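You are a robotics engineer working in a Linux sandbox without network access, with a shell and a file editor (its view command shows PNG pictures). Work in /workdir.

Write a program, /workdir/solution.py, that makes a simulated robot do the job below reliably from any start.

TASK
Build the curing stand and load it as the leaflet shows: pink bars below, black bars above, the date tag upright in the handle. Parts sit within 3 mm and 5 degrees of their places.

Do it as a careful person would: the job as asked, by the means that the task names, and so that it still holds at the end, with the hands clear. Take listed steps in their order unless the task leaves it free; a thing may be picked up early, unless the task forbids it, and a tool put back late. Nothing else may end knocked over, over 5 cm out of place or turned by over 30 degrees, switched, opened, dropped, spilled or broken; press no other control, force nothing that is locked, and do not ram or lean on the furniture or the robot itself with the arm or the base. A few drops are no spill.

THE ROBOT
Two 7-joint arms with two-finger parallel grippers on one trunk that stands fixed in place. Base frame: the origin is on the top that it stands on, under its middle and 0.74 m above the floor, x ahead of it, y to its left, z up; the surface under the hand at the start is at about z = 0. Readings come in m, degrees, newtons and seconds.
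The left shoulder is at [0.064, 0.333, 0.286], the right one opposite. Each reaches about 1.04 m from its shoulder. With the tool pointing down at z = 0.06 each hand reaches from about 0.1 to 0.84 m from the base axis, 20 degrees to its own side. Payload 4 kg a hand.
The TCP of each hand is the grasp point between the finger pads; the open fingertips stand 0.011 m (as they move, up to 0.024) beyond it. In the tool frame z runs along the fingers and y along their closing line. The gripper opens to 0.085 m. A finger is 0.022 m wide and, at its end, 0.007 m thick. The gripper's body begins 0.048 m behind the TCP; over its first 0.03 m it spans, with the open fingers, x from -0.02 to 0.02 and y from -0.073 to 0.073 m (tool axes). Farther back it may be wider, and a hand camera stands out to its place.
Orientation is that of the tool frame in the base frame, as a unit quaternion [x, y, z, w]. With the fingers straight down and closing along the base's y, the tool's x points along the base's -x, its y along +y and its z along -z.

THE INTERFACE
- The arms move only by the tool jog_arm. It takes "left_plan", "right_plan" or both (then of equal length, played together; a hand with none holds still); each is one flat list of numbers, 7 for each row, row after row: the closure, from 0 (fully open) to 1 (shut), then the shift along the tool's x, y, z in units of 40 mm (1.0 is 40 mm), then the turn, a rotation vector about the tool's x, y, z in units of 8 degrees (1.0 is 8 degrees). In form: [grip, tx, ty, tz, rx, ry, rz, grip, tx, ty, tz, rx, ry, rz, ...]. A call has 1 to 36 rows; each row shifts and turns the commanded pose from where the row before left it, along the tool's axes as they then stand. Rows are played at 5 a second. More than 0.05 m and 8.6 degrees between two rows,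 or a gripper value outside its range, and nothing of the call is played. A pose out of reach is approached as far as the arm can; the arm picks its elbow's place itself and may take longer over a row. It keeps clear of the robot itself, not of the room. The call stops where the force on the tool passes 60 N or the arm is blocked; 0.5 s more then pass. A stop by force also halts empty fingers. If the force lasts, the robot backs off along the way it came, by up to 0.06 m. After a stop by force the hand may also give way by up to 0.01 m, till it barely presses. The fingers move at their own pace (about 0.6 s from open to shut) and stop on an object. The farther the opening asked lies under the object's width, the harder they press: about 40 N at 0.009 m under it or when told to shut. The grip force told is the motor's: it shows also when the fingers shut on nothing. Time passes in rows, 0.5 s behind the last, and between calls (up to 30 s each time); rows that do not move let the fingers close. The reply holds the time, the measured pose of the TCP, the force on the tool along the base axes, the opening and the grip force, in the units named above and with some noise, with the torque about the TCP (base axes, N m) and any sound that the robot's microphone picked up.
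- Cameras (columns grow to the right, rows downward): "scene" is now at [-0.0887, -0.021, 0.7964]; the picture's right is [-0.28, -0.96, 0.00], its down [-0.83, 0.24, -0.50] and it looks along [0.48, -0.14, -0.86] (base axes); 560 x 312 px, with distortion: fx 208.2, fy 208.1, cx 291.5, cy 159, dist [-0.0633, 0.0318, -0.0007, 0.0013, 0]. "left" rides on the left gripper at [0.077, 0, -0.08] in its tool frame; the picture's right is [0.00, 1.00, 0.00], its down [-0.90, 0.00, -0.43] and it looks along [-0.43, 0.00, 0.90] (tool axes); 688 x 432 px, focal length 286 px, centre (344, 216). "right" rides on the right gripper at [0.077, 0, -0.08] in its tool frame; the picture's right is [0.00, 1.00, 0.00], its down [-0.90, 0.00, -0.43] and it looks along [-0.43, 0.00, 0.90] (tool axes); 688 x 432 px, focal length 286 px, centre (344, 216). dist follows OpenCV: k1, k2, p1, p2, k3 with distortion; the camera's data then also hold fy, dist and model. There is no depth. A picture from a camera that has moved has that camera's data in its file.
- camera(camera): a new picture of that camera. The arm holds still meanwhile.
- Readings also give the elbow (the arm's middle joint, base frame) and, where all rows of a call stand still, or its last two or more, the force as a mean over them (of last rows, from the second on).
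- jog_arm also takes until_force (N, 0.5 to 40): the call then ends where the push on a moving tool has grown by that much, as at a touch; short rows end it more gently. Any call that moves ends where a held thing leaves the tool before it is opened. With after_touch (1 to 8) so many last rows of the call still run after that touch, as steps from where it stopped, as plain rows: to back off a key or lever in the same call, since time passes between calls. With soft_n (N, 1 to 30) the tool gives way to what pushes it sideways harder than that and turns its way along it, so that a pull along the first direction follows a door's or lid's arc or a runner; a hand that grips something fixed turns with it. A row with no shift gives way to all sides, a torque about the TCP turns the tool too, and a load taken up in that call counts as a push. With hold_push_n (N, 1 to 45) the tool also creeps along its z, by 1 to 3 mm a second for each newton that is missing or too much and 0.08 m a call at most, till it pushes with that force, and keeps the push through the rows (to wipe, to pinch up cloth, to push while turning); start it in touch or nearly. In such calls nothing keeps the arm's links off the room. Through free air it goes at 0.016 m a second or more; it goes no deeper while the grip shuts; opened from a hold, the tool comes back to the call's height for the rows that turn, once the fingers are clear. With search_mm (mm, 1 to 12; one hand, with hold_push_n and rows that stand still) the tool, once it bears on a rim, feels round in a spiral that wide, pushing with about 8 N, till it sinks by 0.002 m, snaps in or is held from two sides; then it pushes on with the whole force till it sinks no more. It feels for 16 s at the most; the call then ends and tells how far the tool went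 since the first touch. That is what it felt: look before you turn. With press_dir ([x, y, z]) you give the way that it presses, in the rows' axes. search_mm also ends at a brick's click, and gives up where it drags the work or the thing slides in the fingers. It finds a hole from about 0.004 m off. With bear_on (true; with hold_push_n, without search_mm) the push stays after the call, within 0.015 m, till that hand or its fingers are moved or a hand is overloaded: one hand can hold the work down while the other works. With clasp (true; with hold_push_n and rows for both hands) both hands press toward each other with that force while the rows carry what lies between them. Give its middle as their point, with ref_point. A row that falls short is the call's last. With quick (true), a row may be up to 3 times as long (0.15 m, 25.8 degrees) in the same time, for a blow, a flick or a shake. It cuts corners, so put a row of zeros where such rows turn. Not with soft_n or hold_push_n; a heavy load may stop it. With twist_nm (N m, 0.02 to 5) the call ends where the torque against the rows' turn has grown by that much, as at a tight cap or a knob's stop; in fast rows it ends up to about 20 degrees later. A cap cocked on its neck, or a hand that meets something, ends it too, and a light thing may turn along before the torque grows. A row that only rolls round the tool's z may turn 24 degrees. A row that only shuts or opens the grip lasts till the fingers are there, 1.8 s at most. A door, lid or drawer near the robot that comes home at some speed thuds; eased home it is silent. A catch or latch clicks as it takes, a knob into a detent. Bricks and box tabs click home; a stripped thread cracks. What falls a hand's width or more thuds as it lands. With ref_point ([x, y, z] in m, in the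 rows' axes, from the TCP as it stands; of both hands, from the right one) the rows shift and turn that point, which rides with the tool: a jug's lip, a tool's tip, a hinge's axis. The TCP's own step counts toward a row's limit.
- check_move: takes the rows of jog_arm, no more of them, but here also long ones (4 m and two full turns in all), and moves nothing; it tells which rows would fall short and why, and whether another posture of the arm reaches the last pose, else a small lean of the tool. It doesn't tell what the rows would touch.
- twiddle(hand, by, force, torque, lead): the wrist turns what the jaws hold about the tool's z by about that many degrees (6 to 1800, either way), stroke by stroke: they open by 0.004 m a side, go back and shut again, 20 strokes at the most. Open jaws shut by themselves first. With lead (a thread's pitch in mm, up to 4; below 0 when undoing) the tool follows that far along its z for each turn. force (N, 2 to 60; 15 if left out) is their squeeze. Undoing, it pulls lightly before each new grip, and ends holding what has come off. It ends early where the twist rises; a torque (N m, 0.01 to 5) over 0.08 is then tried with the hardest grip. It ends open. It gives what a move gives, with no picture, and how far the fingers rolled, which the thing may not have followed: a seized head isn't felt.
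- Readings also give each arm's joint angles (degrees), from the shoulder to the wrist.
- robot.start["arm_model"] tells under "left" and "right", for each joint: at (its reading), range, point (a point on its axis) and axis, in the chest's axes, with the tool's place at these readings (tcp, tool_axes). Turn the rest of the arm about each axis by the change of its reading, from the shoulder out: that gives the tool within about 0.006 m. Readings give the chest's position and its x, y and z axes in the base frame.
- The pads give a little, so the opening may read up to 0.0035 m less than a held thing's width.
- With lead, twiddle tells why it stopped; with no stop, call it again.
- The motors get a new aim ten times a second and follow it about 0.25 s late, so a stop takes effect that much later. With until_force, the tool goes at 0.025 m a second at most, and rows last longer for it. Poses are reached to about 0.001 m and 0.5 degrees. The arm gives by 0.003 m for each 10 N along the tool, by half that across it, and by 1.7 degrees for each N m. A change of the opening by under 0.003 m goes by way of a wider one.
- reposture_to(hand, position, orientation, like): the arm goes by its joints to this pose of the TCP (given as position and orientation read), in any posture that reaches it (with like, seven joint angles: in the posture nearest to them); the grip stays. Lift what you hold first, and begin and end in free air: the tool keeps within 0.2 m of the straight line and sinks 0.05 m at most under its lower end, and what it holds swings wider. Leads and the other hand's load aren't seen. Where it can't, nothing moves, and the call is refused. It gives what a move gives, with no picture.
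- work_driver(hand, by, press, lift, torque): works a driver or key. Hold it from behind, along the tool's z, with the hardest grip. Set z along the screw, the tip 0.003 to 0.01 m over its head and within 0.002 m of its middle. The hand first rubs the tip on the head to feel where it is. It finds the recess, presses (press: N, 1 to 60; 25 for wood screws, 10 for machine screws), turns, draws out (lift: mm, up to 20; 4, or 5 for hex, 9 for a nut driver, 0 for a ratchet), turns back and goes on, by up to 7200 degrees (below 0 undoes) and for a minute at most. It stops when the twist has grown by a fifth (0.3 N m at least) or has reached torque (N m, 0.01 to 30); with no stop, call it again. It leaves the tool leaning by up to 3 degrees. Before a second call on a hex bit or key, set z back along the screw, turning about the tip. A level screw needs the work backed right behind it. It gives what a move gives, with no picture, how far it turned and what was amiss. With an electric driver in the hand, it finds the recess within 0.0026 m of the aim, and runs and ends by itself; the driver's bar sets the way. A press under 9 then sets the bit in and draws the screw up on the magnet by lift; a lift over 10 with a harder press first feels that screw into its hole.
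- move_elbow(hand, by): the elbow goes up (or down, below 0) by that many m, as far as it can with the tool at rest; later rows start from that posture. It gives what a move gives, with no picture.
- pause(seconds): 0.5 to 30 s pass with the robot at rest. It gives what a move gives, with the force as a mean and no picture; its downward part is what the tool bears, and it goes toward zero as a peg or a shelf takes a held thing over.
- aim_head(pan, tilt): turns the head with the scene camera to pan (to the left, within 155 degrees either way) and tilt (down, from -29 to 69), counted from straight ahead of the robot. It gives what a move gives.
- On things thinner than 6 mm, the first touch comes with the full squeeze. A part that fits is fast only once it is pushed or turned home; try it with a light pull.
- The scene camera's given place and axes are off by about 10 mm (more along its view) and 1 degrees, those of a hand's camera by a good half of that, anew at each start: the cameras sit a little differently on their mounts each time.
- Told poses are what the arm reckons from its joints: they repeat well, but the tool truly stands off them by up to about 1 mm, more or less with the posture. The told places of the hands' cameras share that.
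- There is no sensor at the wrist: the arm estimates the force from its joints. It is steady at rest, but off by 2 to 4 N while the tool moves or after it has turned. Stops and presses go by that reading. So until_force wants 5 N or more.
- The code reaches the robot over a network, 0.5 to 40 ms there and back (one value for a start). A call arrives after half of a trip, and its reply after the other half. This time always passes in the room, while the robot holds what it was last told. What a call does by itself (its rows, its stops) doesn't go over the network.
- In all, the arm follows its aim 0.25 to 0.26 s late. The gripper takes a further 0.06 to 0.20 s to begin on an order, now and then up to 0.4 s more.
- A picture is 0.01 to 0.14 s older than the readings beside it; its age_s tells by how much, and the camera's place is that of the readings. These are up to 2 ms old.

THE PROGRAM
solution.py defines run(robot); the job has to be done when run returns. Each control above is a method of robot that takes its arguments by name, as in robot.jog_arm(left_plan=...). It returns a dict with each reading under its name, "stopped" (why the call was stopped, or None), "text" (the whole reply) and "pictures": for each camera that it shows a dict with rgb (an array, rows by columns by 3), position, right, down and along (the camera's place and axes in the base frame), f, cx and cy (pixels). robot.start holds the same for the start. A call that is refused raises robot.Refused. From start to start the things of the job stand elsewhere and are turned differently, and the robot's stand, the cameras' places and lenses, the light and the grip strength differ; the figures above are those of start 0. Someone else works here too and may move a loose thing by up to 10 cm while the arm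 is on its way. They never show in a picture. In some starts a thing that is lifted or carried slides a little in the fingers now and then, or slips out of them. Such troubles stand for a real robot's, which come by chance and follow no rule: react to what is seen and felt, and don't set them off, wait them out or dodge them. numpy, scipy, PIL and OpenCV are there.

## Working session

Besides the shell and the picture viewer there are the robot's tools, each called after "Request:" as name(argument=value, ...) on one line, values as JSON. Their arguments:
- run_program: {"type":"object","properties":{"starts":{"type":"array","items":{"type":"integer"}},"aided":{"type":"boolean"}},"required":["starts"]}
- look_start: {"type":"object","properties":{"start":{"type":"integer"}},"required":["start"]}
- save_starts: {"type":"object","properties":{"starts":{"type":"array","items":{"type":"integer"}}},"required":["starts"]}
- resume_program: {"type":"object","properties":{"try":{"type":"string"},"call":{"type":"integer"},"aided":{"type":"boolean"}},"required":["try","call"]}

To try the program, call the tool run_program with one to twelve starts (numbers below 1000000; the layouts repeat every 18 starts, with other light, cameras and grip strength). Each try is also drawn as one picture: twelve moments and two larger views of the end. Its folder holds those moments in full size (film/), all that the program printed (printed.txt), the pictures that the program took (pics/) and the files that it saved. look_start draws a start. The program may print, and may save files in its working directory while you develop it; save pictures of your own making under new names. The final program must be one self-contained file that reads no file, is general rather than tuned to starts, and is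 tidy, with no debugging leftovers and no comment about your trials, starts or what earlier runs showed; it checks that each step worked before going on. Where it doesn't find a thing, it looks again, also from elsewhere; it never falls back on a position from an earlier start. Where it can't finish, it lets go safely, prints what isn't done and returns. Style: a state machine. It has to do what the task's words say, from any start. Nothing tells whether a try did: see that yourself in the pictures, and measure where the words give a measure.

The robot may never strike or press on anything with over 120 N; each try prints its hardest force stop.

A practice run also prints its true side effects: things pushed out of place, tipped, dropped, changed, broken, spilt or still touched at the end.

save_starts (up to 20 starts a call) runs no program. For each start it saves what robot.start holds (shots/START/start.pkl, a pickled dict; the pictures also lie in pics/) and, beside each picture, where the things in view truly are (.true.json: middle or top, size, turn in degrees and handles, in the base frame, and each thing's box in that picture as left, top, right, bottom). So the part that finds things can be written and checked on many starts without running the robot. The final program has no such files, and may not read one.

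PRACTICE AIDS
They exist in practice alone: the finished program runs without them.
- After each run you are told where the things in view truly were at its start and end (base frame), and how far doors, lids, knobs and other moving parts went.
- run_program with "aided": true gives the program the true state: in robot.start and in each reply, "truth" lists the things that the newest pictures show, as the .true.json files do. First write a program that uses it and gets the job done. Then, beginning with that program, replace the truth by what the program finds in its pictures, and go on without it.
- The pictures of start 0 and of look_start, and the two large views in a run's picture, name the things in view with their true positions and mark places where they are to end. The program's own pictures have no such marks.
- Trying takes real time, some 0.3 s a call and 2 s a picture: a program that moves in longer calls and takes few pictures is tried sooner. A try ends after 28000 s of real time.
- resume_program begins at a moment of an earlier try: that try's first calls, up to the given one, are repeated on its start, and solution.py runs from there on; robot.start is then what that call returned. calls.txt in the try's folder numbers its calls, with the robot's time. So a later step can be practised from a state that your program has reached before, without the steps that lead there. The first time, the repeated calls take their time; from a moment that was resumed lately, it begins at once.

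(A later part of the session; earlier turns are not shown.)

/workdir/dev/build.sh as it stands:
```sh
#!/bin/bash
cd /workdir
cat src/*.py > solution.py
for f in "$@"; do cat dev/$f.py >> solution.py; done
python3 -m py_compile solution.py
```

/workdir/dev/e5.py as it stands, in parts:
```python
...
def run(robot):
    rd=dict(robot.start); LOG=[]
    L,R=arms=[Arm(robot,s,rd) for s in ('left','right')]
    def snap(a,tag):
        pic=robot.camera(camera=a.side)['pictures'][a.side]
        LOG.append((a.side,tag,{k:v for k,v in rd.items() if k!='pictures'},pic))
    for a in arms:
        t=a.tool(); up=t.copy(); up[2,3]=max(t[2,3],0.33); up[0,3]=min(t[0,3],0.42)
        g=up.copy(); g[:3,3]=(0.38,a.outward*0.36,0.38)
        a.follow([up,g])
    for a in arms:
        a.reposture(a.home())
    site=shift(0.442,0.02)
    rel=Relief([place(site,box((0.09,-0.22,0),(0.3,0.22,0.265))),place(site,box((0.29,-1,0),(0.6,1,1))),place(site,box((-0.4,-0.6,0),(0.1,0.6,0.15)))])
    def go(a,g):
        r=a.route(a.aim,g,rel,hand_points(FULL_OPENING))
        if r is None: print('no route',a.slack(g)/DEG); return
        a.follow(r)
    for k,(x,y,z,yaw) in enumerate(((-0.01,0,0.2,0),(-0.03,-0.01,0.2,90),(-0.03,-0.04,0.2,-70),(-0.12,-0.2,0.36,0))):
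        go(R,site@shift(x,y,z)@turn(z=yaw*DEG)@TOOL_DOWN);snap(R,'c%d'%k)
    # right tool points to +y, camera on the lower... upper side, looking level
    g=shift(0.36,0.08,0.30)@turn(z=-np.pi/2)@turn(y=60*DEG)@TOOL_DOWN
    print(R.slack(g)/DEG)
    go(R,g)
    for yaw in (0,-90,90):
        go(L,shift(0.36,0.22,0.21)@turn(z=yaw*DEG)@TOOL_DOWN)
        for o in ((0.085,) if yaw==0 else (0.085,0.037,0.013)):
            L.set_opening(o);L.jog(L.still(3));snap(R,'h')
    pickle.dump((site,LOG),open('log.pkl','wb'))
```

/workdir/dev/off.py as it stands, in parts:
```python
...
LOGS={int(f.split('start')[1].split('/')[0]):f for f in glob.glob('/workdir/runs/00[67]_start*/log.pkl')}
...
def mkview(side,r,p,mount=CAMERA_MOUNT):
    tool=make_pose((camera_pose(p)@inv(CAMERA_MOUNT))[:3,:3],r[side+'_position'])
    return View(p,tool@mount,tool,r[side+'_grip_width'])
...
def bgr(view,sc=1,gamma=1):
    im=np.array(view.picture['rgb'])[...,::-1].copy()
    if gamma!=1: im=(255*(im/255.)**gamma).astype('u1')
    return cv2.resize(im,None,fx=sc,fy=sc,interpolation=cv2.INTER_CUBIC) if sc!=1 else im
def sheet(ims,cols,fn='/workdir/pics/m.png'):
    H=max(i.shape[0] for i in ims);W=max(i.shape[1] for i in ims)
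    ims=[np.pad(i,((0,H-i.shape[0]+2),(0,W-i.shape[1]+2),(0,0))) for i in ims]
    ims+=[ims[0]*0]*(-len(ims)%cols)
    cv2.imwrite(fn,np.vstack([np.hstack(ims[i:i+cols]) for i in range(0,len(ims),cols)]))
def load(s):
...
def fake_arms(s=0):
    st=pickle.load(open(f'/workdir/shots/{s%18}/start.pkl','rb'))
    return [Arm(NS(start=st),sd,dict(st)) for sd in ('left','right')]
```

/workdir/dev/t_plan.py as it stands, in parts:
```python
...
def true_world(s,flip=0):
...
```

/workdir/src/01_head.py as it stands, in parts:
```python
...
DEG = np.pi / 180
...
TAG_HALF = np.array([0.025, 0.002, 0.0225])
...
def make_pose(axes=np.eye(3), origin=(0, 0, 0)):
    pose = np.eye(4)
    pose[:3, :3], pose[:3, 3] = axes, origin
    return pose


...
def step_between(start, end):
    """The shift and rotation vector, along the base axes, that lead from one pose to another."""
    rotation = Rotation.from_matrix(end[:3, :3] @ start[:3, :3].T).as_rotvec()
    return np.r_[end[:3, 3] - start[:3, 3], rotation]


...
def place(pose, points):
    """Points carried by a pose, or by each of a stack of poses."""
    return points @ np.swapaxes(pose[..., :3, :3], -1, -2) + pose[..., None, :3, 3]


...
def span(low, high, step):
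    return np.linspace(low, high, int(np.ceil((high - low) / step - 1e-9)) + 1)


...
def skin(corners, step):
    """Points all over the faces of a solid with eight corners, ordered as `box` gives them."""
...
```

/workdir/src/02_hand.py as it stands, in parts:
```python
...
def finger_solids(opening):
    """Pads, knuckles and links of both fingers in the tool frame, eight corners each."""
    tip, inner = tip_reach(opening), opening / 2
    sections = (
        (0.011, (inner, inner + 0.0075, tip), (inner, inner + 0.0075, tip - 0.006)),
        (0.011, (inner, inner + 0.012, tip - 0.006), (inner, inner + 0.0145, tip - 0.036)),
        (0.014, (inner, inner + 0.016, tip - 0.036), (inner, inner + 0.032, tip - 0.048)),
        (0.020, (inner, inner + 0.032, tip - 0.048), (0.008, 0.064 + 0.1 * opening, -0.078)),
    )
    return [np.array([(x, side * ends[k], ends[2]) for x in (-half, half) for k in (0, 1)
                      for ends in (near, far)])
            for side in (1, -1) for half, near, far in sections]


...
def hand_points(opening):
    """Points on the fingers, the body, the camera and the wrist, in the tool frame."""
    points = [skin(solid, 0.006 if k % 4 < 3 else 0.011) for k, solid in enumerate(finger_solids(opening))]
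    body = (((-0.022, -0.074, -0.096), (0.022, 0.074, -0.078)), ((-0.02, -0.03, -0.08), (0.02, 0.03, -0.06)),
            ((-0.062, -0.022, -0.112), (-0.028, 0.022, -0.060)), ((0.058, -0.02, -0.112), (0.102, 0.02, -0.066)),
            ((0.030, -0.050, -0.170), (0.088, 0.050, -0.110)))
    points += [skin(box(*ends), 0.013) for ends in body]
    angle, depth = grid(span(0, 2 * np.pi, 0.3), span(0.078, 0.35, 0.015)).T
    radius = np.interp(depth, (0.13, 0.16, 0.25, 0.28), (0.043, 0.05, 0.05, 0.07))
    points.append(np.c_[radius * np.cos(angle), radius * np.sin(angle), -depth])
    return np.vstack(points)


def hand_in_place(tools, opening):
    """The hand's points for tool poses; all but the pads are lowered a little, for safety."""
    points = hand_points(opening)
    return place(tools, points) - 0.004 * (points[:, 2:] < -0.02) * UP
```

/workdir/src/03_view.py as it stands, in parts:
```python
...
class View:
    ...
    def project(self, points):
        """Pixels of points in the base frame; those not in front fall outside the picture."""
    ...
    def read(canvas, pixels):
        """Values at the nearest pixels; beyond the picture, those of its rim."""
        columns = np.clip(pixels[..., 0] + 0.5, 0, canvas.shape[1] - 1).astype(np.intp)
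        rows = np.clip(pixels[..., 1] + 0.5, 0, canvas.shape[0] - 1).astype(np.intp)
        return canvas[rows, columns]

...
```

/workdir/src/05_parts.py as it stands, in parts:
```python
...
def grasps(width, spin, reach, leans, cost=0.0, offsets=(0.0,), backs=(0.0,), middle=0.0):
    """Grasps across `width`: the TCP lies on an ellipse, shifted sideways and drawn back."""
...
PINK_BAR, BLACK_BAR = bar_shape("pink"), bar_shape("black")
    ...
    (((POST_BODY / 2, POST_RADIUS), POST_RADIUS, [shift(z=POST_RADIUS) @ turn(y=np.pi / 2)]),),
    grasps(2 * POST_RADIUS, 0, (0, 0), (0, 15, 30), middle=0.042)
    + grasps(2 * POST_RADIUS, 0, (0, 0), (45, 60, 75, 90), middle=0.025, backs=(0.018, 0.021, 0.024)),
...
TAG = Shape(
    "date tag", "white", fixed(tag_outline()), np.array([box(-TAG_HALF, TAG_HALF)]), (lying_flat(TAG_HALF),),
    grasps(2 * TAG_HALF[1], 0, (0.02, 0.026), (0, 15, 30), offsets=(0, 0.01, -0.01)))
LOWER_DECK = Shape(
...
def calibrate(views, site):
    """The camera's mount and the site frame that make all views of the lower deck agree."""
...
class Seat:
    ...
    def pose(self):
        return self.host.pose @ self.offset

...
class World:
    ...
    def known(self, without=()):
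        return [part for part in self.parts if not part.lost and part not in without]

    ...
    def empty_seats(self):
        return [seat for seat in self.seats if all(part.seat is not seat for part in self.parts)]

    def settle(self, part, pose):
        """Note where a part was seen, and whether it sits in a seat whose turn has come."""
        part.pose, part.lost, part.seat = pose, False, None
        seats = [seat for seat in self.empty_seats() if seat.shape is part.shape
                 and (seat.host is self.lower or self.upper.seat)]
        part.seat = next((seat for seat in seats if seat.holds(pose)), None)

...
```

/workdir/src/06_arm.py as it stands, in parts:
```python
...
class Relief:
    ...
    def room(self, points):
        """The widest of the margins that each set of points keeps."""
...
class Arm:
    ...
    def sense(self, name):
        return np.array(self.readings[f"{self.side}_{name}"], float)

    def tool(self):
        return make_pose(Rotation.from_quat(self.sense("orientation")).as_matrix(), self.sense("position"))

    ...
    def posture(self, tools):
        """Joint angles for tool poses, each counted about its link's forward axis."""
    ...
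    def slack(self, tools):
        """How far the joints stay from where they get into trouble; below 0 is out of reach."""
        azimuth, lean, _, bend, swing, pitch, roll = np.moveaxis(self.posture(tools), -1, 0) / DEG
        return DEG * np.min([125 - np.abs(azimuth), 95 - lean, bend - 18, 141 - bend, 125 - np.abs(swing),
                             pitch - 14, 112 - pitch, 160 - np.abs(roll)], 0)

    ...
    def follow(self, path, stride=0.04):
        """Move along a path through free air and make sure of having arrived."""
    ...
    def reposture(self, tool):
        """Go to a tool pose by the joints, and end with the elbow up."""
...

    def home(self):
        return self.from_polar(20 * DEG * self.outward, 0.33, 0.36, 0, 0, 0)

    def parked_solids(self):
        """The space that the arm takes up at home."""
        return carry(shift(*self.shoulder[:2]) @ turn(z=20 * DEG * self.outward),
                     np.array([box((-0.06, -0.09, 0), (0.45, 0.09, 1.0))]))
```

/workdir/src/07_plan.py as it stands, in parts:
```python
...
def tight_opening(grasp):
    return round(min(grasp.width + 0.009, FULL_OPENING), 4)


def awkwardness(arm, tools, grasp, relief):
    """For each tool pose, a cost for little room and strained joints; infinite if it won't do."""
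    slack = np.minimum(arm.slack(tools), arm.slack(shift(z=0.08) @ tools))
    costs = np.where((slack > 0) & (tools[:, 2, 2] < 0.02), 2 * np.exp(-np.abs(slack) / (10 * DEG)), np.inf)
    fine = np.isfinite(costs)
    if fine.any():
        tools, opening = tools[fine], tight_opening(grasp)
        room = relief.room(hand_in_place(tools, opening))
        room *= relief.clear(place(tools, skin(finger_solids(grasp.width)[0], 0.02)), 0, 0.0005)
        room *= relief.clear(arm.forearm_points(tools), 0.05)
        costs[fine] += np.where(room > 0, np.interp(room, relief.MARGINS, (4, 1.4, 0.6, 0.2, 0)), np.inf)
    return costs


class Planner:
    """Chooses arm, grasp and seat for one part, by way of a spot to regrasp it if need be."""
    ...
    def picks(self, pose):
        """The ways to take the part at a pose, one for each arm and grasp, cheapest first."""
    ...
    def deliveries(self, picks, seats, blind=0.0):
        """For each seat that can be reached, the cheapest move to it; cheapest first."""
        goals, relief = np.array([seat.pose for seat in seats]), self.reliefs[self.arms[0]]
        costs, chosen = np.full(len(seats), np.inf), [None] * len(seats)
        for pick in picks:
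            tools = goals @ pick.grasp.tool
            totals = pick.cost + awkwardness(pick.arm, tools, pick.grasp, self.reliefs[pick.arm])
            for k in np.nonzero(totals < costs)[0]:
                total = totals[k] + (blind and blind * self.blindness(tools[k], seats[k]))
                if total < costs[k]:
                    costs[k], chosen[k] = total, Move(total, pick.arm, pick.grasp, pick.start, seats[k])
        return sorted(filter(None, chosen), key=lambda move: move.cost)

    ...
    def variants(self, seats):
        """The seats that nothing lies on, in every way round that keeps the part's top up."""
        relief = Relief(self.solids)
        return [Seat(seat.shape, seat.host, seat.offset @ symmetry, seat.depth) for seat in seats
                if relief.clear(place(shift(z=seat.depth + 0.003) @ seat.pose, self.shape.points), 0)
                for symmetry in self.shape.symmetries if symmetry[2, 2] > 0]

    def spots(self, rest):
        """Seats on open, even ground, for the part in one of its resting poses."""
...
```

```bash
cd /workdir && python3 - <<'EOF'
exec(open('/workdir/dev/off.py').read())
np.set_printoptions(precision=0,suppress=True,linewidth=200)
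for s in (7,0,10):
    site,L=pickle.load(open(LOGS[s],'rb'));A=dict(zip(('left','right'),fake_arms(s)))
    for sd,t,r,p in L[1:]:
        a=A[sd];a.readings=r
        print(s,sd[0],t,np.array(r[sd+'_joint angles']),a.posture(a.tool())/DEG,1000*np.array(r[sd+'_elbow']))
EOF
```

```text
7 l sC [-28.   9.   4.  87.  -1.  84. -13.] [ 31.   9.   0.  87.  -0.  84. -14.] [114. 365. 702.]
7 l sA [-13.  20.  -9.  72.   3.  88.   4.] [ 7. 20.  0. 72.  0. 88.  7.] [201. 368. 680.]
7 l sD [-18.   8. -26.  88.   4.  84.  82.] [-4.  7.  0. 89.  0. 83. 86.] [115. 354. 702.]
7 l sB [ -4.  -2. -28.  99.  -1.  83. -24.] [-26.  -3.  -0.  99.   0.  83. -26.] [ 41. 335. 706.]
7 l c0 [ 22.  34. -30.  85.  19.  66. -56.] [-41.  31.   0.  85.   0.  64. -41.] [279. 246. 635.]
7 l c1 [ 10.  39. -54.  89.  33.  70.  20.] [-42.  28.   0.  90.   0.  62.  48.] [319. 294. 616.]
7 l c2 [  29.   27.  -14.   94.    7.   61. -115.] [ -39.   26.    0.   94.   -0.   60. -109.] [226. 243. 662.]
7 l c3 [ 12.  26. -35.  79.  15.  79. -27.] [-35.  22.   0.  80.   0.  78. -15.] [239. 297. 665.]
7 r sC [ 99. -13. 119.  89.  11.  85. -25.] [-30.   9.   0.  87.   0.  84.  15.] [  89. -416.  697.]
7 r sA [134. -31. 113.  74.  28.  93. -17.] [-5. 20.  0. 72. -0. 88. -6.] [ 216. -470.  651.]
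7 r sD [125. -35.  79.  90.  34.  96.  46.] [  5.   7.   0.  89.   0.  84. -85.] [ 205. -517.  634.]
7 r sB [ 98.  -8.  63. 100.   8.  84. -36.] [27. -2. -0. 99. -0. 83. 27.] [  77. -385.  703.]
7 r c0 [ 74.  40.  56.  86. -34.  73. -13.] [42. 31.  0. 84.  0. 65. 42.] [145. -70. 606.]
7 r c1 [ 64.  31.  35.  90. -19.  65.  65.] [ 42.  29.   0.  89.   0.  62. -48.] [ 161. -134.  645.]
7 r c2 [ 82.  44.  76.  95. -44.  77. -69.] [ 40.  26.   0.  93.  -0.  60. 110.] [109. -38. 585.]
7 r c3 [ 69.  29.  55.  80. -24.  83.   6.] [35. 23.  0. 79.  0. 78. 15.] [ 144. -138.  651.]
0 l sC [-19.  -5.  -6. 101.  -0.  84. -32.] [ 12.  -5.  -0. 101.   0.  84. -33.] [ 25. 324. 705.]
0 l sA [ -3.  14. -18.  81.   4.  85. -16.] [-11.  13.   0.  82.   0.  85. -12.] [160. 341. 695.]
0 l sD [ -3.   7. -34.  91.   4.  83.  58.] [-27.   5.   0.  92.   0.  83.  62.] [105. 339. 704.]
0 l sB [ 19.   5. -35.  93.   3.  83. -55.] [-51.   3.   0.  94.   0.  83. -52.] [ 94. 325. 705.]
0 l c0 [ 40.  42. -29.  70.  20.  72. -69.] [-55.  39.   0.  71.   0.  70. -55.] [276. 154. 601.]
0 l c1 [ 31.  45. -50.  75.  35.  75.   9.] [-56.  36.   0.  76.  -0.  68.  34.] [317. 184. 585.]
0 l c2 [  48.   34.  -11.   81.    7.   66. -129.] [ -55.   33.    0.   81.    0.   66. -124.] [220. 163. 637.]
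0 l c3 [ 32.  33. -35.  68.  19.  84. -44.] [-50.  29.   0.  69.  -0.  82. -30.] [258. 216. 639.]
0 r sC [-37.  15.  18.  80.  -5.  86.  10.] [-50.  15.   0.  80.   0.  86.  -5.] [ 143. -399.  693.]
0 r sA [-24.  17.   1.  76.  -0.  86.  25.] [-24.  17.   0.  76.   0.  86. -25.] [ 171. -384.  688.]
0 r sD [-28.   2. -10.  95.   0.  83. 108.] [ -18.    2.    0.   95.    0.   83. -108.] [  70. -341.  706.]
0 r sB [-32. -16. -21. 108.  -6.  86.  12.] [ -0. -15.  -0. 109.   0.  85.  -0.] [ -40. -275.  691.]
0 r c0 [  1.  22. -41. 107.  16.  57. -49.] [ 32.  16.   0. 109.   0.  55.  32.] [ 210. -334.  679.]
0 r c1 [-15.  27. -65. 111.  29.  60.  27.] [ 32.  14.   0. 112.   0.  54. -58.] [ 238. -388.  663.]
0 r c2 [   5.   14.  -27.  114.    8.   53. -106.] [ 28.  12.   0. 115.   0.  53.  98.] [ 158. -327.  695.]
0 r c3 [-13.  12. -43.  98.   8.  73. -12.] [23.  8.  0. 99.  0. 73.  3.] [ 137. -355.  699.]
10 l sC [-39.   1.  -0.  96.  -0.  83.  -6.] [39.  1.  0. 96. -0. 83. -6.] [ 63. 339. 707.]
10 l sA [-21.  10. -15.  86.   3.  84.   6.] [ 9. 10.  0. 86.  0. 84.  9.] [127. 362. 700.]
10 l sD [-20.  -3. -22.  99.  -1.  83.  88.] [ -4.  -3.  -0. 100.   0.  83.  86.] [ 37. 328. 706.]
10 l sB [-29. -18. -41. 106. -12.  87. -10.] [-33. -12.  -0. 107.   0.  85. -32.] [-59. 271. 685.]
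10 l c0 [ 13.  33. -52.  96.  29.  65. -73.] [-47.  24.   0.  98.   0.  59. -47.] [283. 286. 640.]
10 l c1 [  4.  44. -76. 100.  44.  74.  -0.] [-48.  21.   0. 101.   0.  58.  42.] [346. 323. 595.]
10 l c2 [  18.   23.  -36.  104.   16.   58. -130.] [ -45.   19.    0.  105.    0.   56. -115.] [213. 286. 676.]
10 l c3 [ -2.  24. -62.  90.  22.  78. -42.] [-40.  14.   0.  92.   0.  74. -20.] [229. 344. 671.]
10 r sC [-32.  -1.   4.  98.  -0.  83.  -9.] [-36.  -1.  -0.  97.   0.  83.   9.] [  52. -332.  707.]
10 r sA [-15.  10. -10.  86.   1.  84.   4.] [-6.  9.  0. 86.  0. 84. -6.] [ 126. -353.  701.]
10 r sD [-12.  -2. -19.  99.  -1.  83.  83.] [  8.  -3.  -0. 100.  -0.  83. -82.] [  39. -331.  706.]
10 r sB [-11. -13. -35. 105.  -7.  85. -23.] [ 37. -11.  -0. 106.  -0.  84.  37.] [ -37. -318.  695.]
10 r c0 [ 21.  32. -42.  93.  23.  64. -69.] [48. 26.  0. 94. -0. 60. 49.] [ 267. -258.  645.]
10 r c1 [ 10.  39. -66.  97.  38.  70.   5.] [ 50.  23.   0.  98.  -0.  59. -40.] [ 320. -296.  615.]
10 r c2 [  28.   23.  -26.  101.   11.   58. -128.] [ 47.  21.   0. 102.  -0.  57. 117.] [ 205. -260.  675.]
10 r c3 [  8.  23. -49.  88.  17.  77. -39.] [42. 16.  0. 89.  0. 75. 22.] [ 217. -316.  676.]
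```

```bash
cd /workdir && python3 - <<'EOF'
s=open('/workdir/src/06_arm.py').read()
s=s.replace("20 * DEG * self.outward, 0.33, 0.36, 0, 0, 0)","20 * DEG * self.outward, 0.44, 0.33, 0, 0, 0)")
s=s.replace("(0.45, 0.09, 1.0)","(0.55, 0.09, 1.0)")
s=s.replace('''    def home(self):''','''    def raise_elbow(self):
        """Undo the sideways drift of the elbow that comes with turning the hand."""
        _, lean, swivel = self.sense("joint angles")[:3]
        if abs(swivel) > 25 and lean > 12:
            self.readings.update(self.robot.move_elbow(hand=self.side, by=0.2))

    def home(self):''')
open('/workdir/src/06_arm.py','w').write(s)
s=open('/workdir/dev/e5.py').read()
s=s.replace("        a.follow(r)\n","""        a.follow(r);j=a.sense('joint angles');t=rd['t'];p=a.tool();a.raise_elbow();print(a.side,np.round(a.posture(g)/DEG),np.round(j),np.round(a.sense('joint angles')),round(rd['t']-t,1),np.round(1000*step_between(p,a.tool())[:3],1))\n""")
s=s.replace("        a.reposture(a.home())\n","        a.reposture(a.home());print(a.sense('joint angles'))\n")
open('/workdir/dev/e5.py','w').write(s)
EOF
dev/build.sh e5
```

```text
(no output)
```

Request:
run_program(starts=[7])

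```text
start 7: the program ran to its end; ended at 75 s after 38 calls; force stops 0; side effects: none; picture: runs/010_start7/film.png
truly, at the start (base frame, m): upper deck middle [0.24, 0.046, 0.035], turned -90.0 degrees; post middle [0.322, 0.235, 0.077], turned -90.0 degrees; post middle [0.322, 0.3, 0.077], turned -90.0 degrees; post middle [0.322, -0.195, 0.077], turned -90.0 degrees; post middle [0.322, -0.26, 0.077], turned -90.0 degrees; rose soap middle [0.538, 0.523, 0.042], turned 67.0 degrees; rose soap middle [0.318, -0.339, 0.051], turned 95.0 degrees; rose soap middle [0.238, 0.225, 0.051], turned 179.0 degrees; rose soap middle [0.481, -0.266, 0.051], turned 107.0 degrees; charcoal soap middle [0.159, -0.258, 0.014], turned -77.0 degrees; charcoal soap middle [0.261, 0.348, 0.051], turned -34.0 degrees; charcoal soap middle [0.462, -0.392, 0.051], turned -46.0 degrees; charcoal soap middle [0.446, 0.251, 0.051], turned -21.0 degrees; date tag middle [0.25, -0.227, 0.036], turned -90.0 degrees; lower deck middle [0.442, 0.02, 0.021], turned -90.0 degrees; leaflet middle [0.632, 0.02, 0.133], turned -90.0 degrees
truly, at the end (base frame, m): upper deck middle [0.24, 0.046, 0.035], turned -90.0 degrees; post middle [0.322, 0.235, 0.077], turned -90.0 degrees; post middle [0.322, 0.3, 0.077], turned -90.0 degrees; post middle [0.322, -0.195, 0.077], turned -90.0 degrees; post middle [0.322, -0.26, 0.077], turned -90.0 degrees; rose soap middle [0.538, 0.523, 0.042], turned 67.0 degrees; rose soap middle [0.318, -0.339, 0.051], turned 95.0 degrees; rose soap middle [0.238, 0.225, 0.051], turned 179.0 degrees; rose soap middle [0.481, -0.266, 0.051], turned 107.0 degrees; charcoal soap middle [0.159, -0.258, 0.014], turned -77.0 degrees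; charcoal soap middle [0.261, 0.348, 0.051], turned -34.0 degrees; charcoal soap middle [0.462, -0.392, 0.051], turned -46.0 degrees; charcoal soap middle [0.446, 0.251, 0.051], turned -21.0 degrees; date tag middle [0.25, -0.227, 0.036], turned -90.0 degrees; curing stand board middle [0.367, 0.02, 0.014], turned -90.0 degrees; lower deck middle [0.442, 0.02, 0.021], turned -90.0 degrees
[-20.4  18.   -0.4  80.5   0.2  81.6  -0.2]
[-19.3  17.8   1.1  80.7  -0.2  81.4   0.3]
right [43. 32.  0. 82. -0. 65. 43.] [ 33.  33. -16.  82.  10.  66. -51.] [ 33.  33. -16.  82.  10.  66. -51.] 0.0 [0. 0. 0.]
right [ 44.  30.   0.  87.  -0.  63. -46.] [ 20.  35. -39.  86.  23.  67.  27.] [ 33.  31. -17.  87.  10.  64.  38.] 1.5 [-0.2  0.1  0.1]
right [ 41.  27.   0.  91.  -0.  61. 111.] [  55.   28.   20.   92.  -11.   62. -102.] [  55.   28.   20.   92.  -11.   62. -102.] 0.0 [0. 0. 0.]
right [30. -1. -0. 98. -0. 83. 30.] [ 43.  -2.  13.  98.   0.  83. -30.] [ 43.  -2.  13.  98.   0.  83. -30.] 0.0 [0. 0. 0.]
19.773975137275002
right [ 25.  17.   0. 121.  86.  52.  50.] [ 38.  17.  16. 122. -87.  57. -50.] [ 38.  17.  16. 122. -87.  57. -50.] 0.0 [0. 0. 0.]
left [-20.   9.   0. 117.  -0.  55. -20.] [  6.   9. -15. 117.   3.  54. -24.] [  6.   9. -15. 117.   3.  54. -24.] 0.0 [0. 0. 0.]
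left [-20.   9.   0. 117.  -0.  55.  70.] [ -4.  10. -27. 116.   6.  55.  64.] [ -4.  10. -27. 116.   6.  55.  64.] 0.0 [0. 0. 0.]
left [ -20.    9.    0.  117.    0.   55. -110.] [  17.    9.   -3.  117.    0.   54. -110.] [  17.    9.   -3.  117.    0.   54. -110.] 0.0 [0. 0. 0.]
```

```bash
cd /workdir && cat > dev/t_hand.py <<'EOF'
exec(open('/workdir/dev/off.py').read())
site,L=pickle.load(open('runs/010_start7/log.pkl','rb'))
mount,fr=calibrate([mkview(sd,r,p) for sd,t,r,p in L[:4]],site)
ims=[]
def rect(v,T,ax,off,ur,vr,s=4):
    U,V=np.meshgrid(np.arange(ur[0],ur[1],1/s),np.arange(vr[0],vr[1],1/s))
    P=np.zeros(U.shape+(3,));P[...,ax]=U*1e-3;P[...,2]=V*1e-3;P[...,1-ax]=off
    q=v.project(place(T,P)).astype('f4');im=cv2.remap(bgr(v,gamma=0.6),q,None,cv2.INTER_CUBIC);ov=im.copy()
    for a in range(ur[0],ur[1],10): X=int((a-ur[0])*s);cv2.line(ov,(X,0),(X,2000),(0,255,255));cv2.putText(im,str(a),(X+1,10),0,0.35,(0,0,255))
    for a in range(vr[0],vr[1],10): Y=int((a-vr[0])*s);cv2.line(ov,(0,Y),(2000,Y),(0,255,255));cv2.putText(im,str(a),(1,Y-1),0,0.35,(0,0,255))
    return cv2.addWeighted(im,0.8,ov,0.2,0),lambda p:np.c_[(p[:,ax]*1e3-ur[0])*s,(p[:,2]*1e3-vr[0])*s]
for k,(sd,t,r,p) in enumerate(L[4:]):
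    v=mkview(sd,r,p,mount);T=make_pose(Rotation.from_quat(r['left_orientation']).as_matrix(),r['left_position']);w=r['left_grip_width'];print(w)
    e=place(inv(T),v.pose[None,:3,3])[0]
    if k==0: im,f=rect(v,T,0,0,(-80,120),(-160,30),3.5);sheet([im,bgr(v)],2,'pics/m2.png');continue
    if k>3: continue
    im,f=rect(v,T,1,0.011*np.sign(e[0]),(-80,80),(-110,30))
    for c in finger_solids(w): cv2.polylines(im,[cv2.convexHull(f(c).astype('i4'))],True,(0,0,255))
    ims.append(im)
sheet(ims,3)
EOF
python3 dev/t_hand.py
```

```text
0.0853
0.0853
0.0367
0.0127
0.0853
0.0367
0.0127
```

View /workdir/pics/m.png

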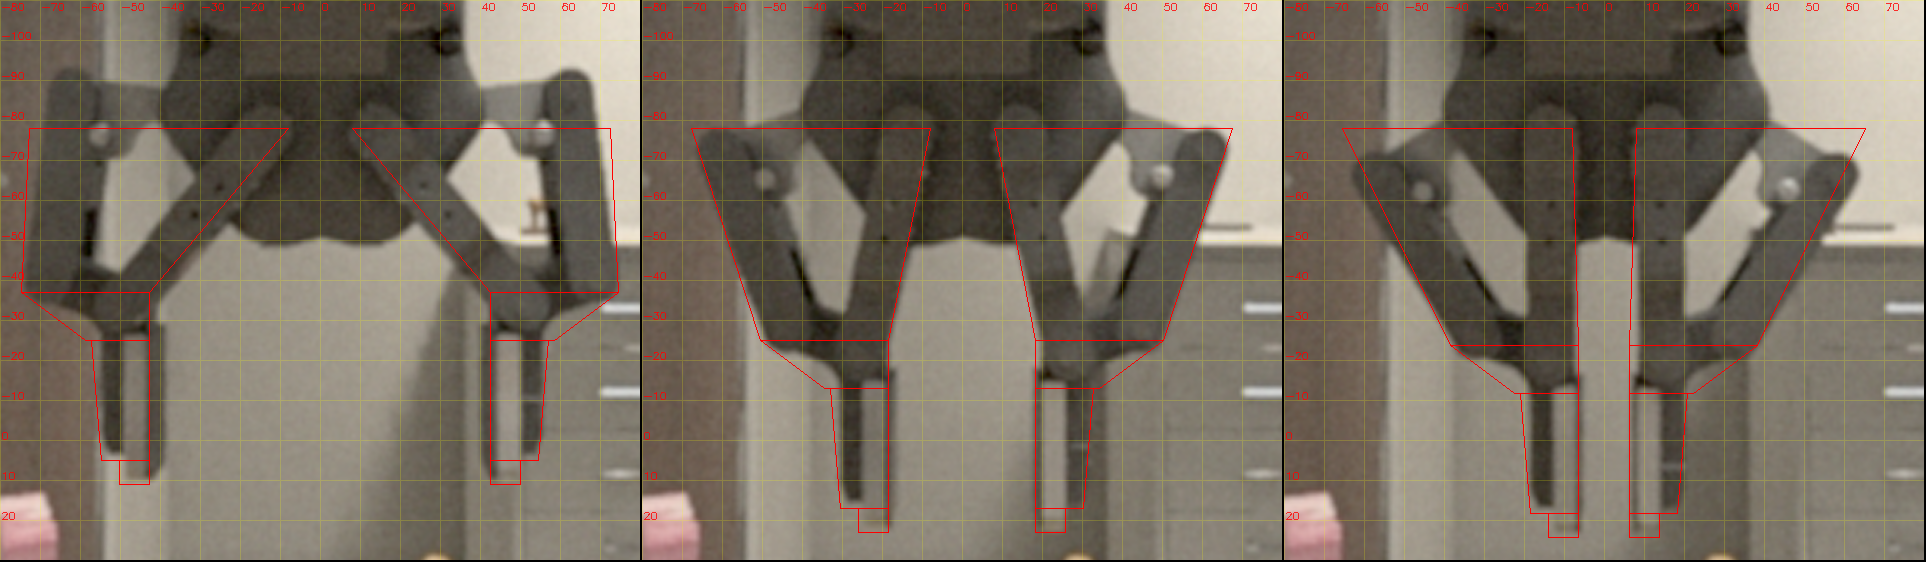

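View /workdir/pics/m2.png

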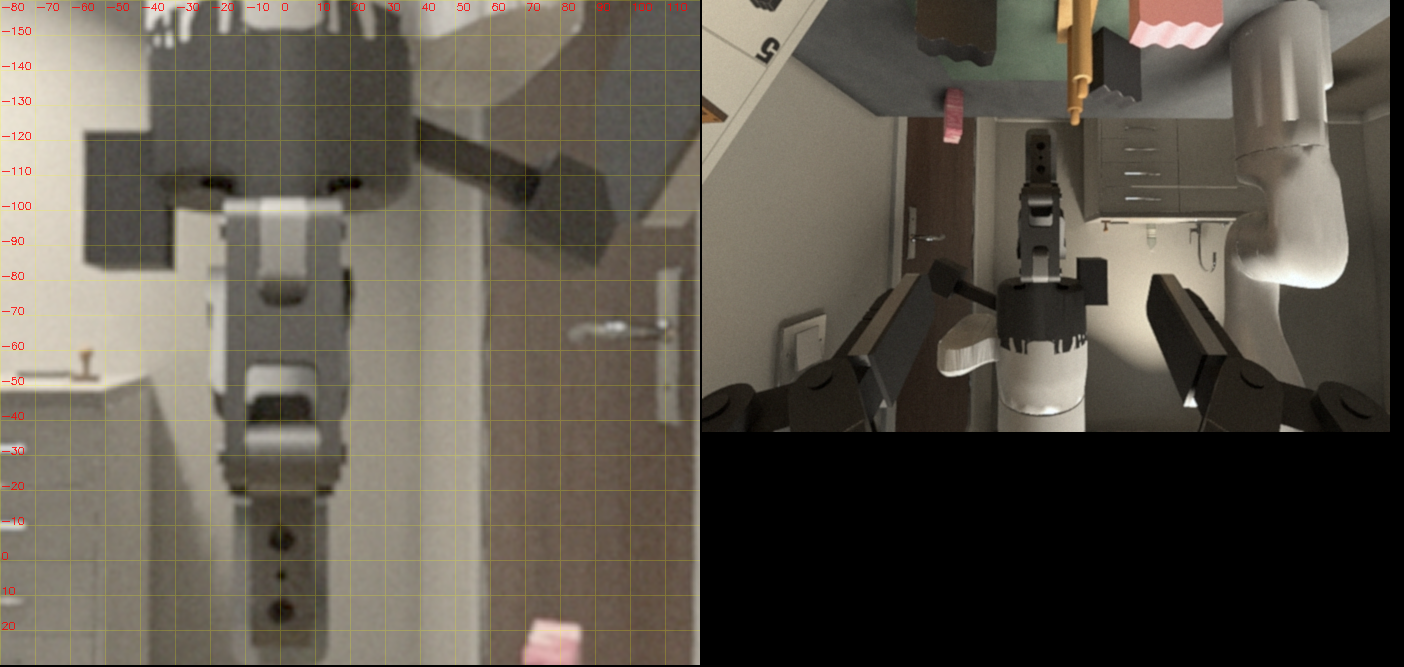

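```bash
cd /workdir && python3 - <<'EOF'
s=open('/workdir/src/02_hand.py').read()
a=s.index("    sections = (");b=s.index("    return [np.array([(x, side")
s=s[:a]+'''    sections = (
        (0.011, (inner, inner + 0.007, tip), (inner, inner + 0.007, tip - 0.006)),
        (0.011, (inner, inner + 0.012, tip - 0.006), (inner, inner + 0.013, tip - 0.038)),
        (0.014, (inner, inner + 0.014, tip - 0.038), (inner, inner + 0.031, tip - 0.047)),
        (0.020, (inner, inner + 0.031, tip - 0.047), (0.008, 0.069, -0.078)),
    )
'''+s[b:]
a=s.index("    body = (");b=s.index("    points += [skin(box")
s=s[:a]+'''    body = (((-0.020, -0.070, -0.096), (0.020, 0.070, -0.078)), ((-0.020, -0.024, -0.080), (0.020, 0.024, -0.049)),
            ((-0.058, -0.024, -0.122), (-0.030, 0.024, -0.081)), ((0.058, -0.020, -0.118), (0.098, 0.020, -0.078)),
            ((0.030, -0.050, -0.170), (0.088, 0.050, -0.124)))
'''+s[b:]
s=s.replace("span(0.078, 0.35, 0.015)","span(0.095, 0.35, 0.015)").replace("(0.043, 0.05, 0.05, 0.07)","(0.04, 0.047, 0.047, 0.07)")
open('/workdir/src/02_hand.py','w').write(s)
s=open('/workdir/src/05_parts.py').read()
s=s.replace("grasps(2 * TAG_HALF[1], 0, (0.02, 0.026), (0, 15, 30), offsets=(0, 0.01, -0.01)))","grasps(2 * TAG_HALF[1], 0, (0.024, 0), (0, 15, 30, 40, 50, 60), middle=0.0235), steepest=61 * DEG)")
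s=s.replace("(0, 0), (0, 15, 30), middle=0.042)","(0, 0), (0, 10, 20, 30, 40), middle=0.042)")
open('/workdir/src/05_parts.py','w').write(s)
s=open('/workdir/src/06_arm.py').read()
s=s.replace("141 - bend","143.5 - bend").replace("112 - pitch","114 - pitch").replace("160 - np.abs(roll)","150 - np.abs(roll)")
open('/workdir/src/06_arm.py','w').write(s)
s=open('/workdir/src/07_plan.py').read()
s=s.replace("def awkwardness(arm, tools, grasp, relief):","def awkwardness(arm, tools, grasp, relief, doubt=1.0):")
s=s.replace("np.where(room > 0, np.interp(","np.where(room > 0, doubt * np.interp(")
s=s.replace("2 * np.exp(-np.abs(slack) / (10 * DEG))","1.5 * np.exp(-np.abs(slack) / (5 * DEG))")
s=s.replace("totals = pick.cost + awkwardness(pick.arm, tools, pick.grasp, self.reliefs[pick.arm])","totals = pick.cost + awkwardness(pick.arm, tools, pick.grasp, self.reliefs[pick.arm], 0.15 if seats[0].depth else 1)")
s=s.replace("goals, relief = np.array([seat.pose for seat in seats]), self.reliefs[self.arms[0]]","goals = np.array([seat.pose for seat in seats])")
s=s.replace("grasp.width + 0.009","grasp.width + 0.008")
open('/workdir/src/07_plan.py','w').write(s)
EOF
(timeout 570 python3 dev/t_plan.py 0 1 2 3 4 5 6 7 8 > /tmp/a.txt 2>&1 & timeout 570 python3 dev/t_plan.py 9 10 11 12 13 14 15 16 17 > /tmp/b.txt 2>&1; wait); cat /tmp/a.txt /tmp/b.txt
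```

```text
0 0 3s piR0.0 piL0.2 piL1.1/15 FAIL pink bar
0 1 11s piR0.0 piL0.2 piL1.1/15 piR2.2/90w** piR2.6/60w* piR0.6 poR0.0 poR0.0 poR0.5/10 poR0.6/20 upL0.0 blR0.0 blR0.4 blR0.7/15 blL1.3/15 FAIL date tag
1 0 13s piR0.0 piL0.0 piL0.3 piL3.7/120w** piL2.8/60w* piL0.2 poR0.0 poR0.2 poL0.2 poR0.3 upL0.8/30 blL0.1 blR0.7/15 blR1.7/30 blL2.8/120w** blL7.9/45w* blR0.2 FAIL date tag
1 1 12s piR0.0 piL0.0 piL0.3 piL3.7/60w* piL0.2 poR0.0 poR0.2 poL0.2 poR0.3 upL0.8/30 blL0.1 blR0.7/15 blR1.7/30 blL3.2/60w* blL0.2 FAIL date tag
2 0 10s piL0.0 piR0.1 piL0.5 piL2.2/45w* piR0.3 poL0.0 poL0.0 poL0.3 poL0.3 upR0.0 blL0.0 blR0.1 blL1.2/15 blR1.9/30 daL0.0
2 1 10s piL0.0 piR0.1 piL0.5 piL3.2/60w* piL0.2 poL0.0 poL0.0 poL0.3 poL0.3 upR0.0 blL0.0 blR0.1 blL1.2/15 blR1.9/30 daL0.0
3 0 10s piL0.0 piL0.0 piR1.2/15 piL1.4w poL0.0 poL0.0 poL0.3 poL0.3 upR0.0 blL0.1 blR0.3 blL1.0/15 FAIL black bar
3 1 9s piL0.0 piL0.0 piR1.2/15 piL1.4w poL0.0 poL0.0 poL0.3 poL0.3 upR0.0 blL0.1 blR0.3 blL1.0/15 FAIL black bar
4 0 9s piL0.1 piR0.5 piL1.0/15 piL2.0/30w poL0.0 poL0.0 poL0.3 poL0.3 upR0.0 blR0.1 blL0.1 blL1.7/30 blR1.7/15w daL0.0
5 0 11s piL0.1 piL0.1 piR3.1/30w piR2.3/45w* piL0.7 poL0.0 poR0.3/10 poR0.5/10 poL0.5/10 upR0.1 blL0.0 blR0.0 blR0.7 blL1.6/15w FAIL date tag
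5 1 10s piL0.1 piL0.1 piR3.1/30w piR4.0/60w* piR2.4/15 poL0.0 poR0.3/10 poR0.5/10 poL0.5/10 upR0.1 blL0.0 blR0.0 blR0.7 blL1.6/15w FAIL date tag
6 0 11s piR0.0 piR0.0 piR1.0 piL1.4 poR0.0 poR0.0 poR0.5/10 poR0.6/10 upL0.1 blL0.0 blR0.0 blR1.9/30w blR2.2/120w** blR3.1/45w* blR0.6 FAIL date tag
6 1 10s piR0.0 piR0.0 piR1.0 piL1.4 poR0.0 poR0.0 poR0.5/10 poR0.6/10 upL0.1 blL0.0 blR0.0 blR1.9/30w blR2.2/45w* blR0.6 FAIL date tag
7 0 11s piL0.0 piR0.0 piR1.1 piL1.7/15 poL0.0 poR0.0 poR0.2 poL0.3 upR0.0 blR0.0 blL0.2 blL1.3/15 blR3.1/120w** blR4.6/45w* blL0.6 daR1.0/15
7 1 9s piL0.0 piR0.0 piR1.1 piL1.7/15 poL0.0 poR0.0 poR0.2 poL0.3 upR0.0 blR0.0 blL0.2 blL1.3/15 FAIL black bar
8 0 10s piL0.0 piR0.3 piL1.0 piR3.6w poR0.0 poR0.2 poL0.2 poR0.3 upL0.1 blR0.0 blR0.0 blR0.3 blL0.3 FAIL date tag
9 0 12s piR0.0 piR0.6/15 piL2.0/15 piR2.4/120w** piR3.7/45w* piL0.2 poR0.0 poR0.2 poL0.2 poR0.3 upL0.0 blR0.0 blL0.0 blL0.5 blR5.7/30w FAIL date tag
9 1 11s piR0.0 piR0.6/15 piL2.0/15 piR2.4/60w* piR0.2 poR0.0 poR0.2 poL0.2 poR0.3 upL0.0 blR0.0 blL0.0 blL0.5 blR5.7/30w FAIL date tag
10 0 12s piL0.0 piL0.0 piL0.6 piR0.7 poL0.0 poR0.3/10 poR0.5/10 poL0.5/10 upR0.1 blL0.6/15 blL0.9/15 blR1.0w blR2.3/90w** blR3.4/60w* blR0.6 FAIL date tag
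10 1 12s piL0.0 piL0.0 piL0.6 piR0.7 poL0.0 poR0.3/10 poR0.5/10 poL0.5/10 upR0.1 blL0.6/15 blL0.9/15 blR1.0w blR2.3/90w** blR3.4/60w* blR0.6 FAIL date tag
11 0 3s piL0.0 piR0.7/15 piR1.7/15 FAIL pink bar
11 1 4s piL0.0 piR0.7/15 piR1.7/15 FAIL pink bar
12 0 10s piR0.0 piR0.0 piR0.8 piR4.8 poR0.0 poR0.2 poL0.2 poR0.3 upL0.1 blR0.0 blL0.1 blR0.3 blL0.3 FAIL date tag
13 0 9s piL0.0 piL0.0 piL0.6 piL0.8 poL0.0 poR0.3/10 poR0.5/10 poL0.5/10 upR0.1 blL0.0 blR0.5/15 blL1.2/15 FAIL black bar
13 1 12s piL0.0 piL0.0 piL0.6 piL0.8 poL0.0 poR0.3/10 poR0.5/10 poL0.5/10 upR0.1 blL0.0 blR0.5/15 blL1.2/15 blR2.3/90w** blL2.4/45w* blR0.6 FAIL date tag
14 0 10s piL0.0 piR0.0 piL0.6 piL1.1 poL0.0 poR0.0 poR0.2 poL0.3 upR0.0 blR0.0 blL0.0 blL0.7 blL1.7/15w daR1.0/15
15 0 9s piL0.0 piR0.0 piL0.2 piL2.0/30w poL0.0 poL0.0 poL0.3 poL0.3 upR0.1 blL0.0 blL0.1 blR0.3 blL2.1/30 daL0.0
16 0 11s piL0.0 piR0.1 piR1.6/15w piL1.9/15 poL0.0 poR0.0 poR0.2 poL0.3 upR0.0 blR0.0 blL0.1 blR2.2/90w** blR2.4/60w* blR0.6 FAIL black bar
16 1 12s piL0.0 piR0.1 piR1.6/15w piL1.9/15 poL0.0 poR0.0 poR0.2 poL0.3 upR0.0 blR0.0 blL0.1 blL2.2/90w** blL2.2/60w* blL0.6 FAIL black bar
17 0 11s piL0.0 piL0.3 piL0.8/15 piR1.0 poL0.0 poL0.0 poL0.3 poL0.3 upR0.0 blL0.0 blR0.0 blL1.0w blL2.4/90w** blL2.2/60w* blL0.2 daL0.0
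17 1 9s piL0.0 piL0.3 piL0.8/15 piR1.0 poL0.0 poL0.0 poL0.3 poL0.3 upR0.0 blL0.0 blR0.0 blL1.0w blL2.6/60w* blL0.2 daL0.0
```

```bash
cd /workdir && cat > dev/t_diag.py <<'EOF'
__name__='x'
exec(open('/workdir/dev/t_plan.py').read())
def fill(w,shape,keep=None):
    for seat in w.seats:
        if seat.shape is shape: break
        p=[p for p in w.known() if p.shape is seat.shape and not p.seat][0];w.settle(p,seat.pose)
def show(m): return '%s %.1f l%d w%d'%(m.arm.side[0],m.cost,round(m.grasp.lean/DEG),1000*m.grasp.width)
for s in (0,8):
    w=true_world(s);arms=fake_arms(s);fill(w,TAG);p=[p for p in w.parts if p.shape is TAG][0]
    pl=Planner(w,arms,p,Counter());P=pl.picks(p.pose);V=pl.variants(w.empty_seats());print(s,[show(m) for m in P],len(V))
    for m in P:
        T=np.array([v.pose@m.grasp.tool for v in V]);print(show(m),m.arm.slack(T)/DEG,pl.reliefs[m.arm].room(hand_in_place(T,tight_opening(m.grasp))))
for s,flip,sh in ((0,0,PINK_BAR),(3,0,BLACK_BAR),(7,1,BLACK_BAR),(13,0,BLACK_BAR),(16,0,BLACK_BAR),(11,0,PINK_BAR)):
    w=true_world(s,flip);arms=fake_arms(s);fill(w,sh)
    for p in w.known():
        if p.shape is sh and (abs(p.pose[2,2])<0.5 or s==11):
            pl=Planner(w,arms,p,Counter());P=pl.picks(p.pose);print(s,p.pose[:3,3],p.pose[:3,2],[show(m) for m in P[:6]],len(pl.spots(sh.rests[0][2][0]))//12,len(pl.spots(sh.rests[1][2][0]))//12)
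EOF
python3 dev/t_diag.py
```

```text
0 ['r 1.3 l50 w4', 'r 1.3 l40 w4', 'r 1.9 l30 w4'] 2
r 1.3 l50 w4 [ 0.47 -0.37] [0. 0.]
r 1.3 l40 w4 [10.99  6.18] [0. 0.]
r 1.9 l30 w4 [21.84 13.57] [0. 0.]
8 ['r 1.1 l30 w4', 'r 1.1 l40 w4', 'r 1.2 l50 w4', 'l 3.0 l40 w4', 'l 3.0 l40 w4'] 2
r 1.1 l30 w4 [11.47 24.54] [0. 0.]
r 1.1 l40 w4 [-1.56 24.02] [0. 0.]
r 1.2 l50 w4 [-15.46  18.04] [0. 0.]
l 3.0 l40 w4 [29.35 -7.77] [0. 0.]
l 3.0 l40 w4 [-7.77 29.35] [0. 0.]
0 [ 0.51 -0.6   0.01] [ 0.64 -0.77  0.  ] ['r 2.2 l75 w75', 'r 2.2 l90 w75', 'r 2.4 l75 w75', 'r 2.4 l90 w75'] 10 10
3 [ 0.59 -0.19  0.01] [-0.98 -0.21  0.  ] [] 10 10
7 [ 0.16 -0.26  0.01] [0.97 0.22 0.  ] ['r 3.1 l60 w75'] 10 10
13 [ 0.55 -0.41  0.01] [ 1.   -0.07  0.  ] ['r 2.2 l90 w75', 'r 2.5 l90 w75'] 10 10
16 [ 0.58 -0.35  0.01] [-0.95 -0.31  0.  ] ['r 2.2 l90 w75', 'r 2.4 l90 w75', 'r 3.1 l75 w75', 'r 3.1 l75 w75', 'r 3.3 l75 w75', 'r 3.3 l75 w75'] 10 10
16 [0.58 0.35 0.01] [ 0.98 -0.17  0.  ] ['l 2.2 l90 w75', 'l 2.4 l90 w75'] 10 10
11 [0.28 0.31 0.05] [0. 0. 1.] [] 10 10
11 [ 0.29 -0.33  0.05] [0. 0. 1.] ['r 0.7 l15 w28', 'r 0.7 l15 w28', 'r 0.8 l30 w28', 'r 1.0 l15 w28', 'r 1.1 l30 w28', 'r 1.1 l15 w28'] 10 10
11 [0.5  0.33 0.05] [0. 0. 1.] ['l 0.0 l0 w28', 'l 0.3 l0 w28', 'l 0.3 l0 w28', 'l 0.4 l15 w28', 'l 0.4 l15 w28', 'l 0.5 l0 w28'] 10 10
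11 [ 0.27 -0.26  0.05] [0. 0. 1.] ['r 1.5 l15 w28', 'r 1.7 l15 w28', 'l 1.9 l15 w28', 'r 1.9 l15 w28', 'r 2.1 l15 w28', 'r 2.2 l0 w28'] 10 10
```

```bash
cd /workdir && python3 - <<'EOF'
exec(open('/workdir/dev/off.py').read())
ims=[]
for s in (0,15,10):
    site,L=pickle.load(open(LOGS[s],'rb'))
    ims.append(cv2.resize(np.array(L[0][3]['rgb'])[...,::-1],(688,384)))
for s in (0,3,16):
    fr,V=load(s);v=[v for v in V if v.tag=='rsC'][0];ims.append(bgr(v))
sheet(ims,3)
EOF
```

```text
(no output)
```

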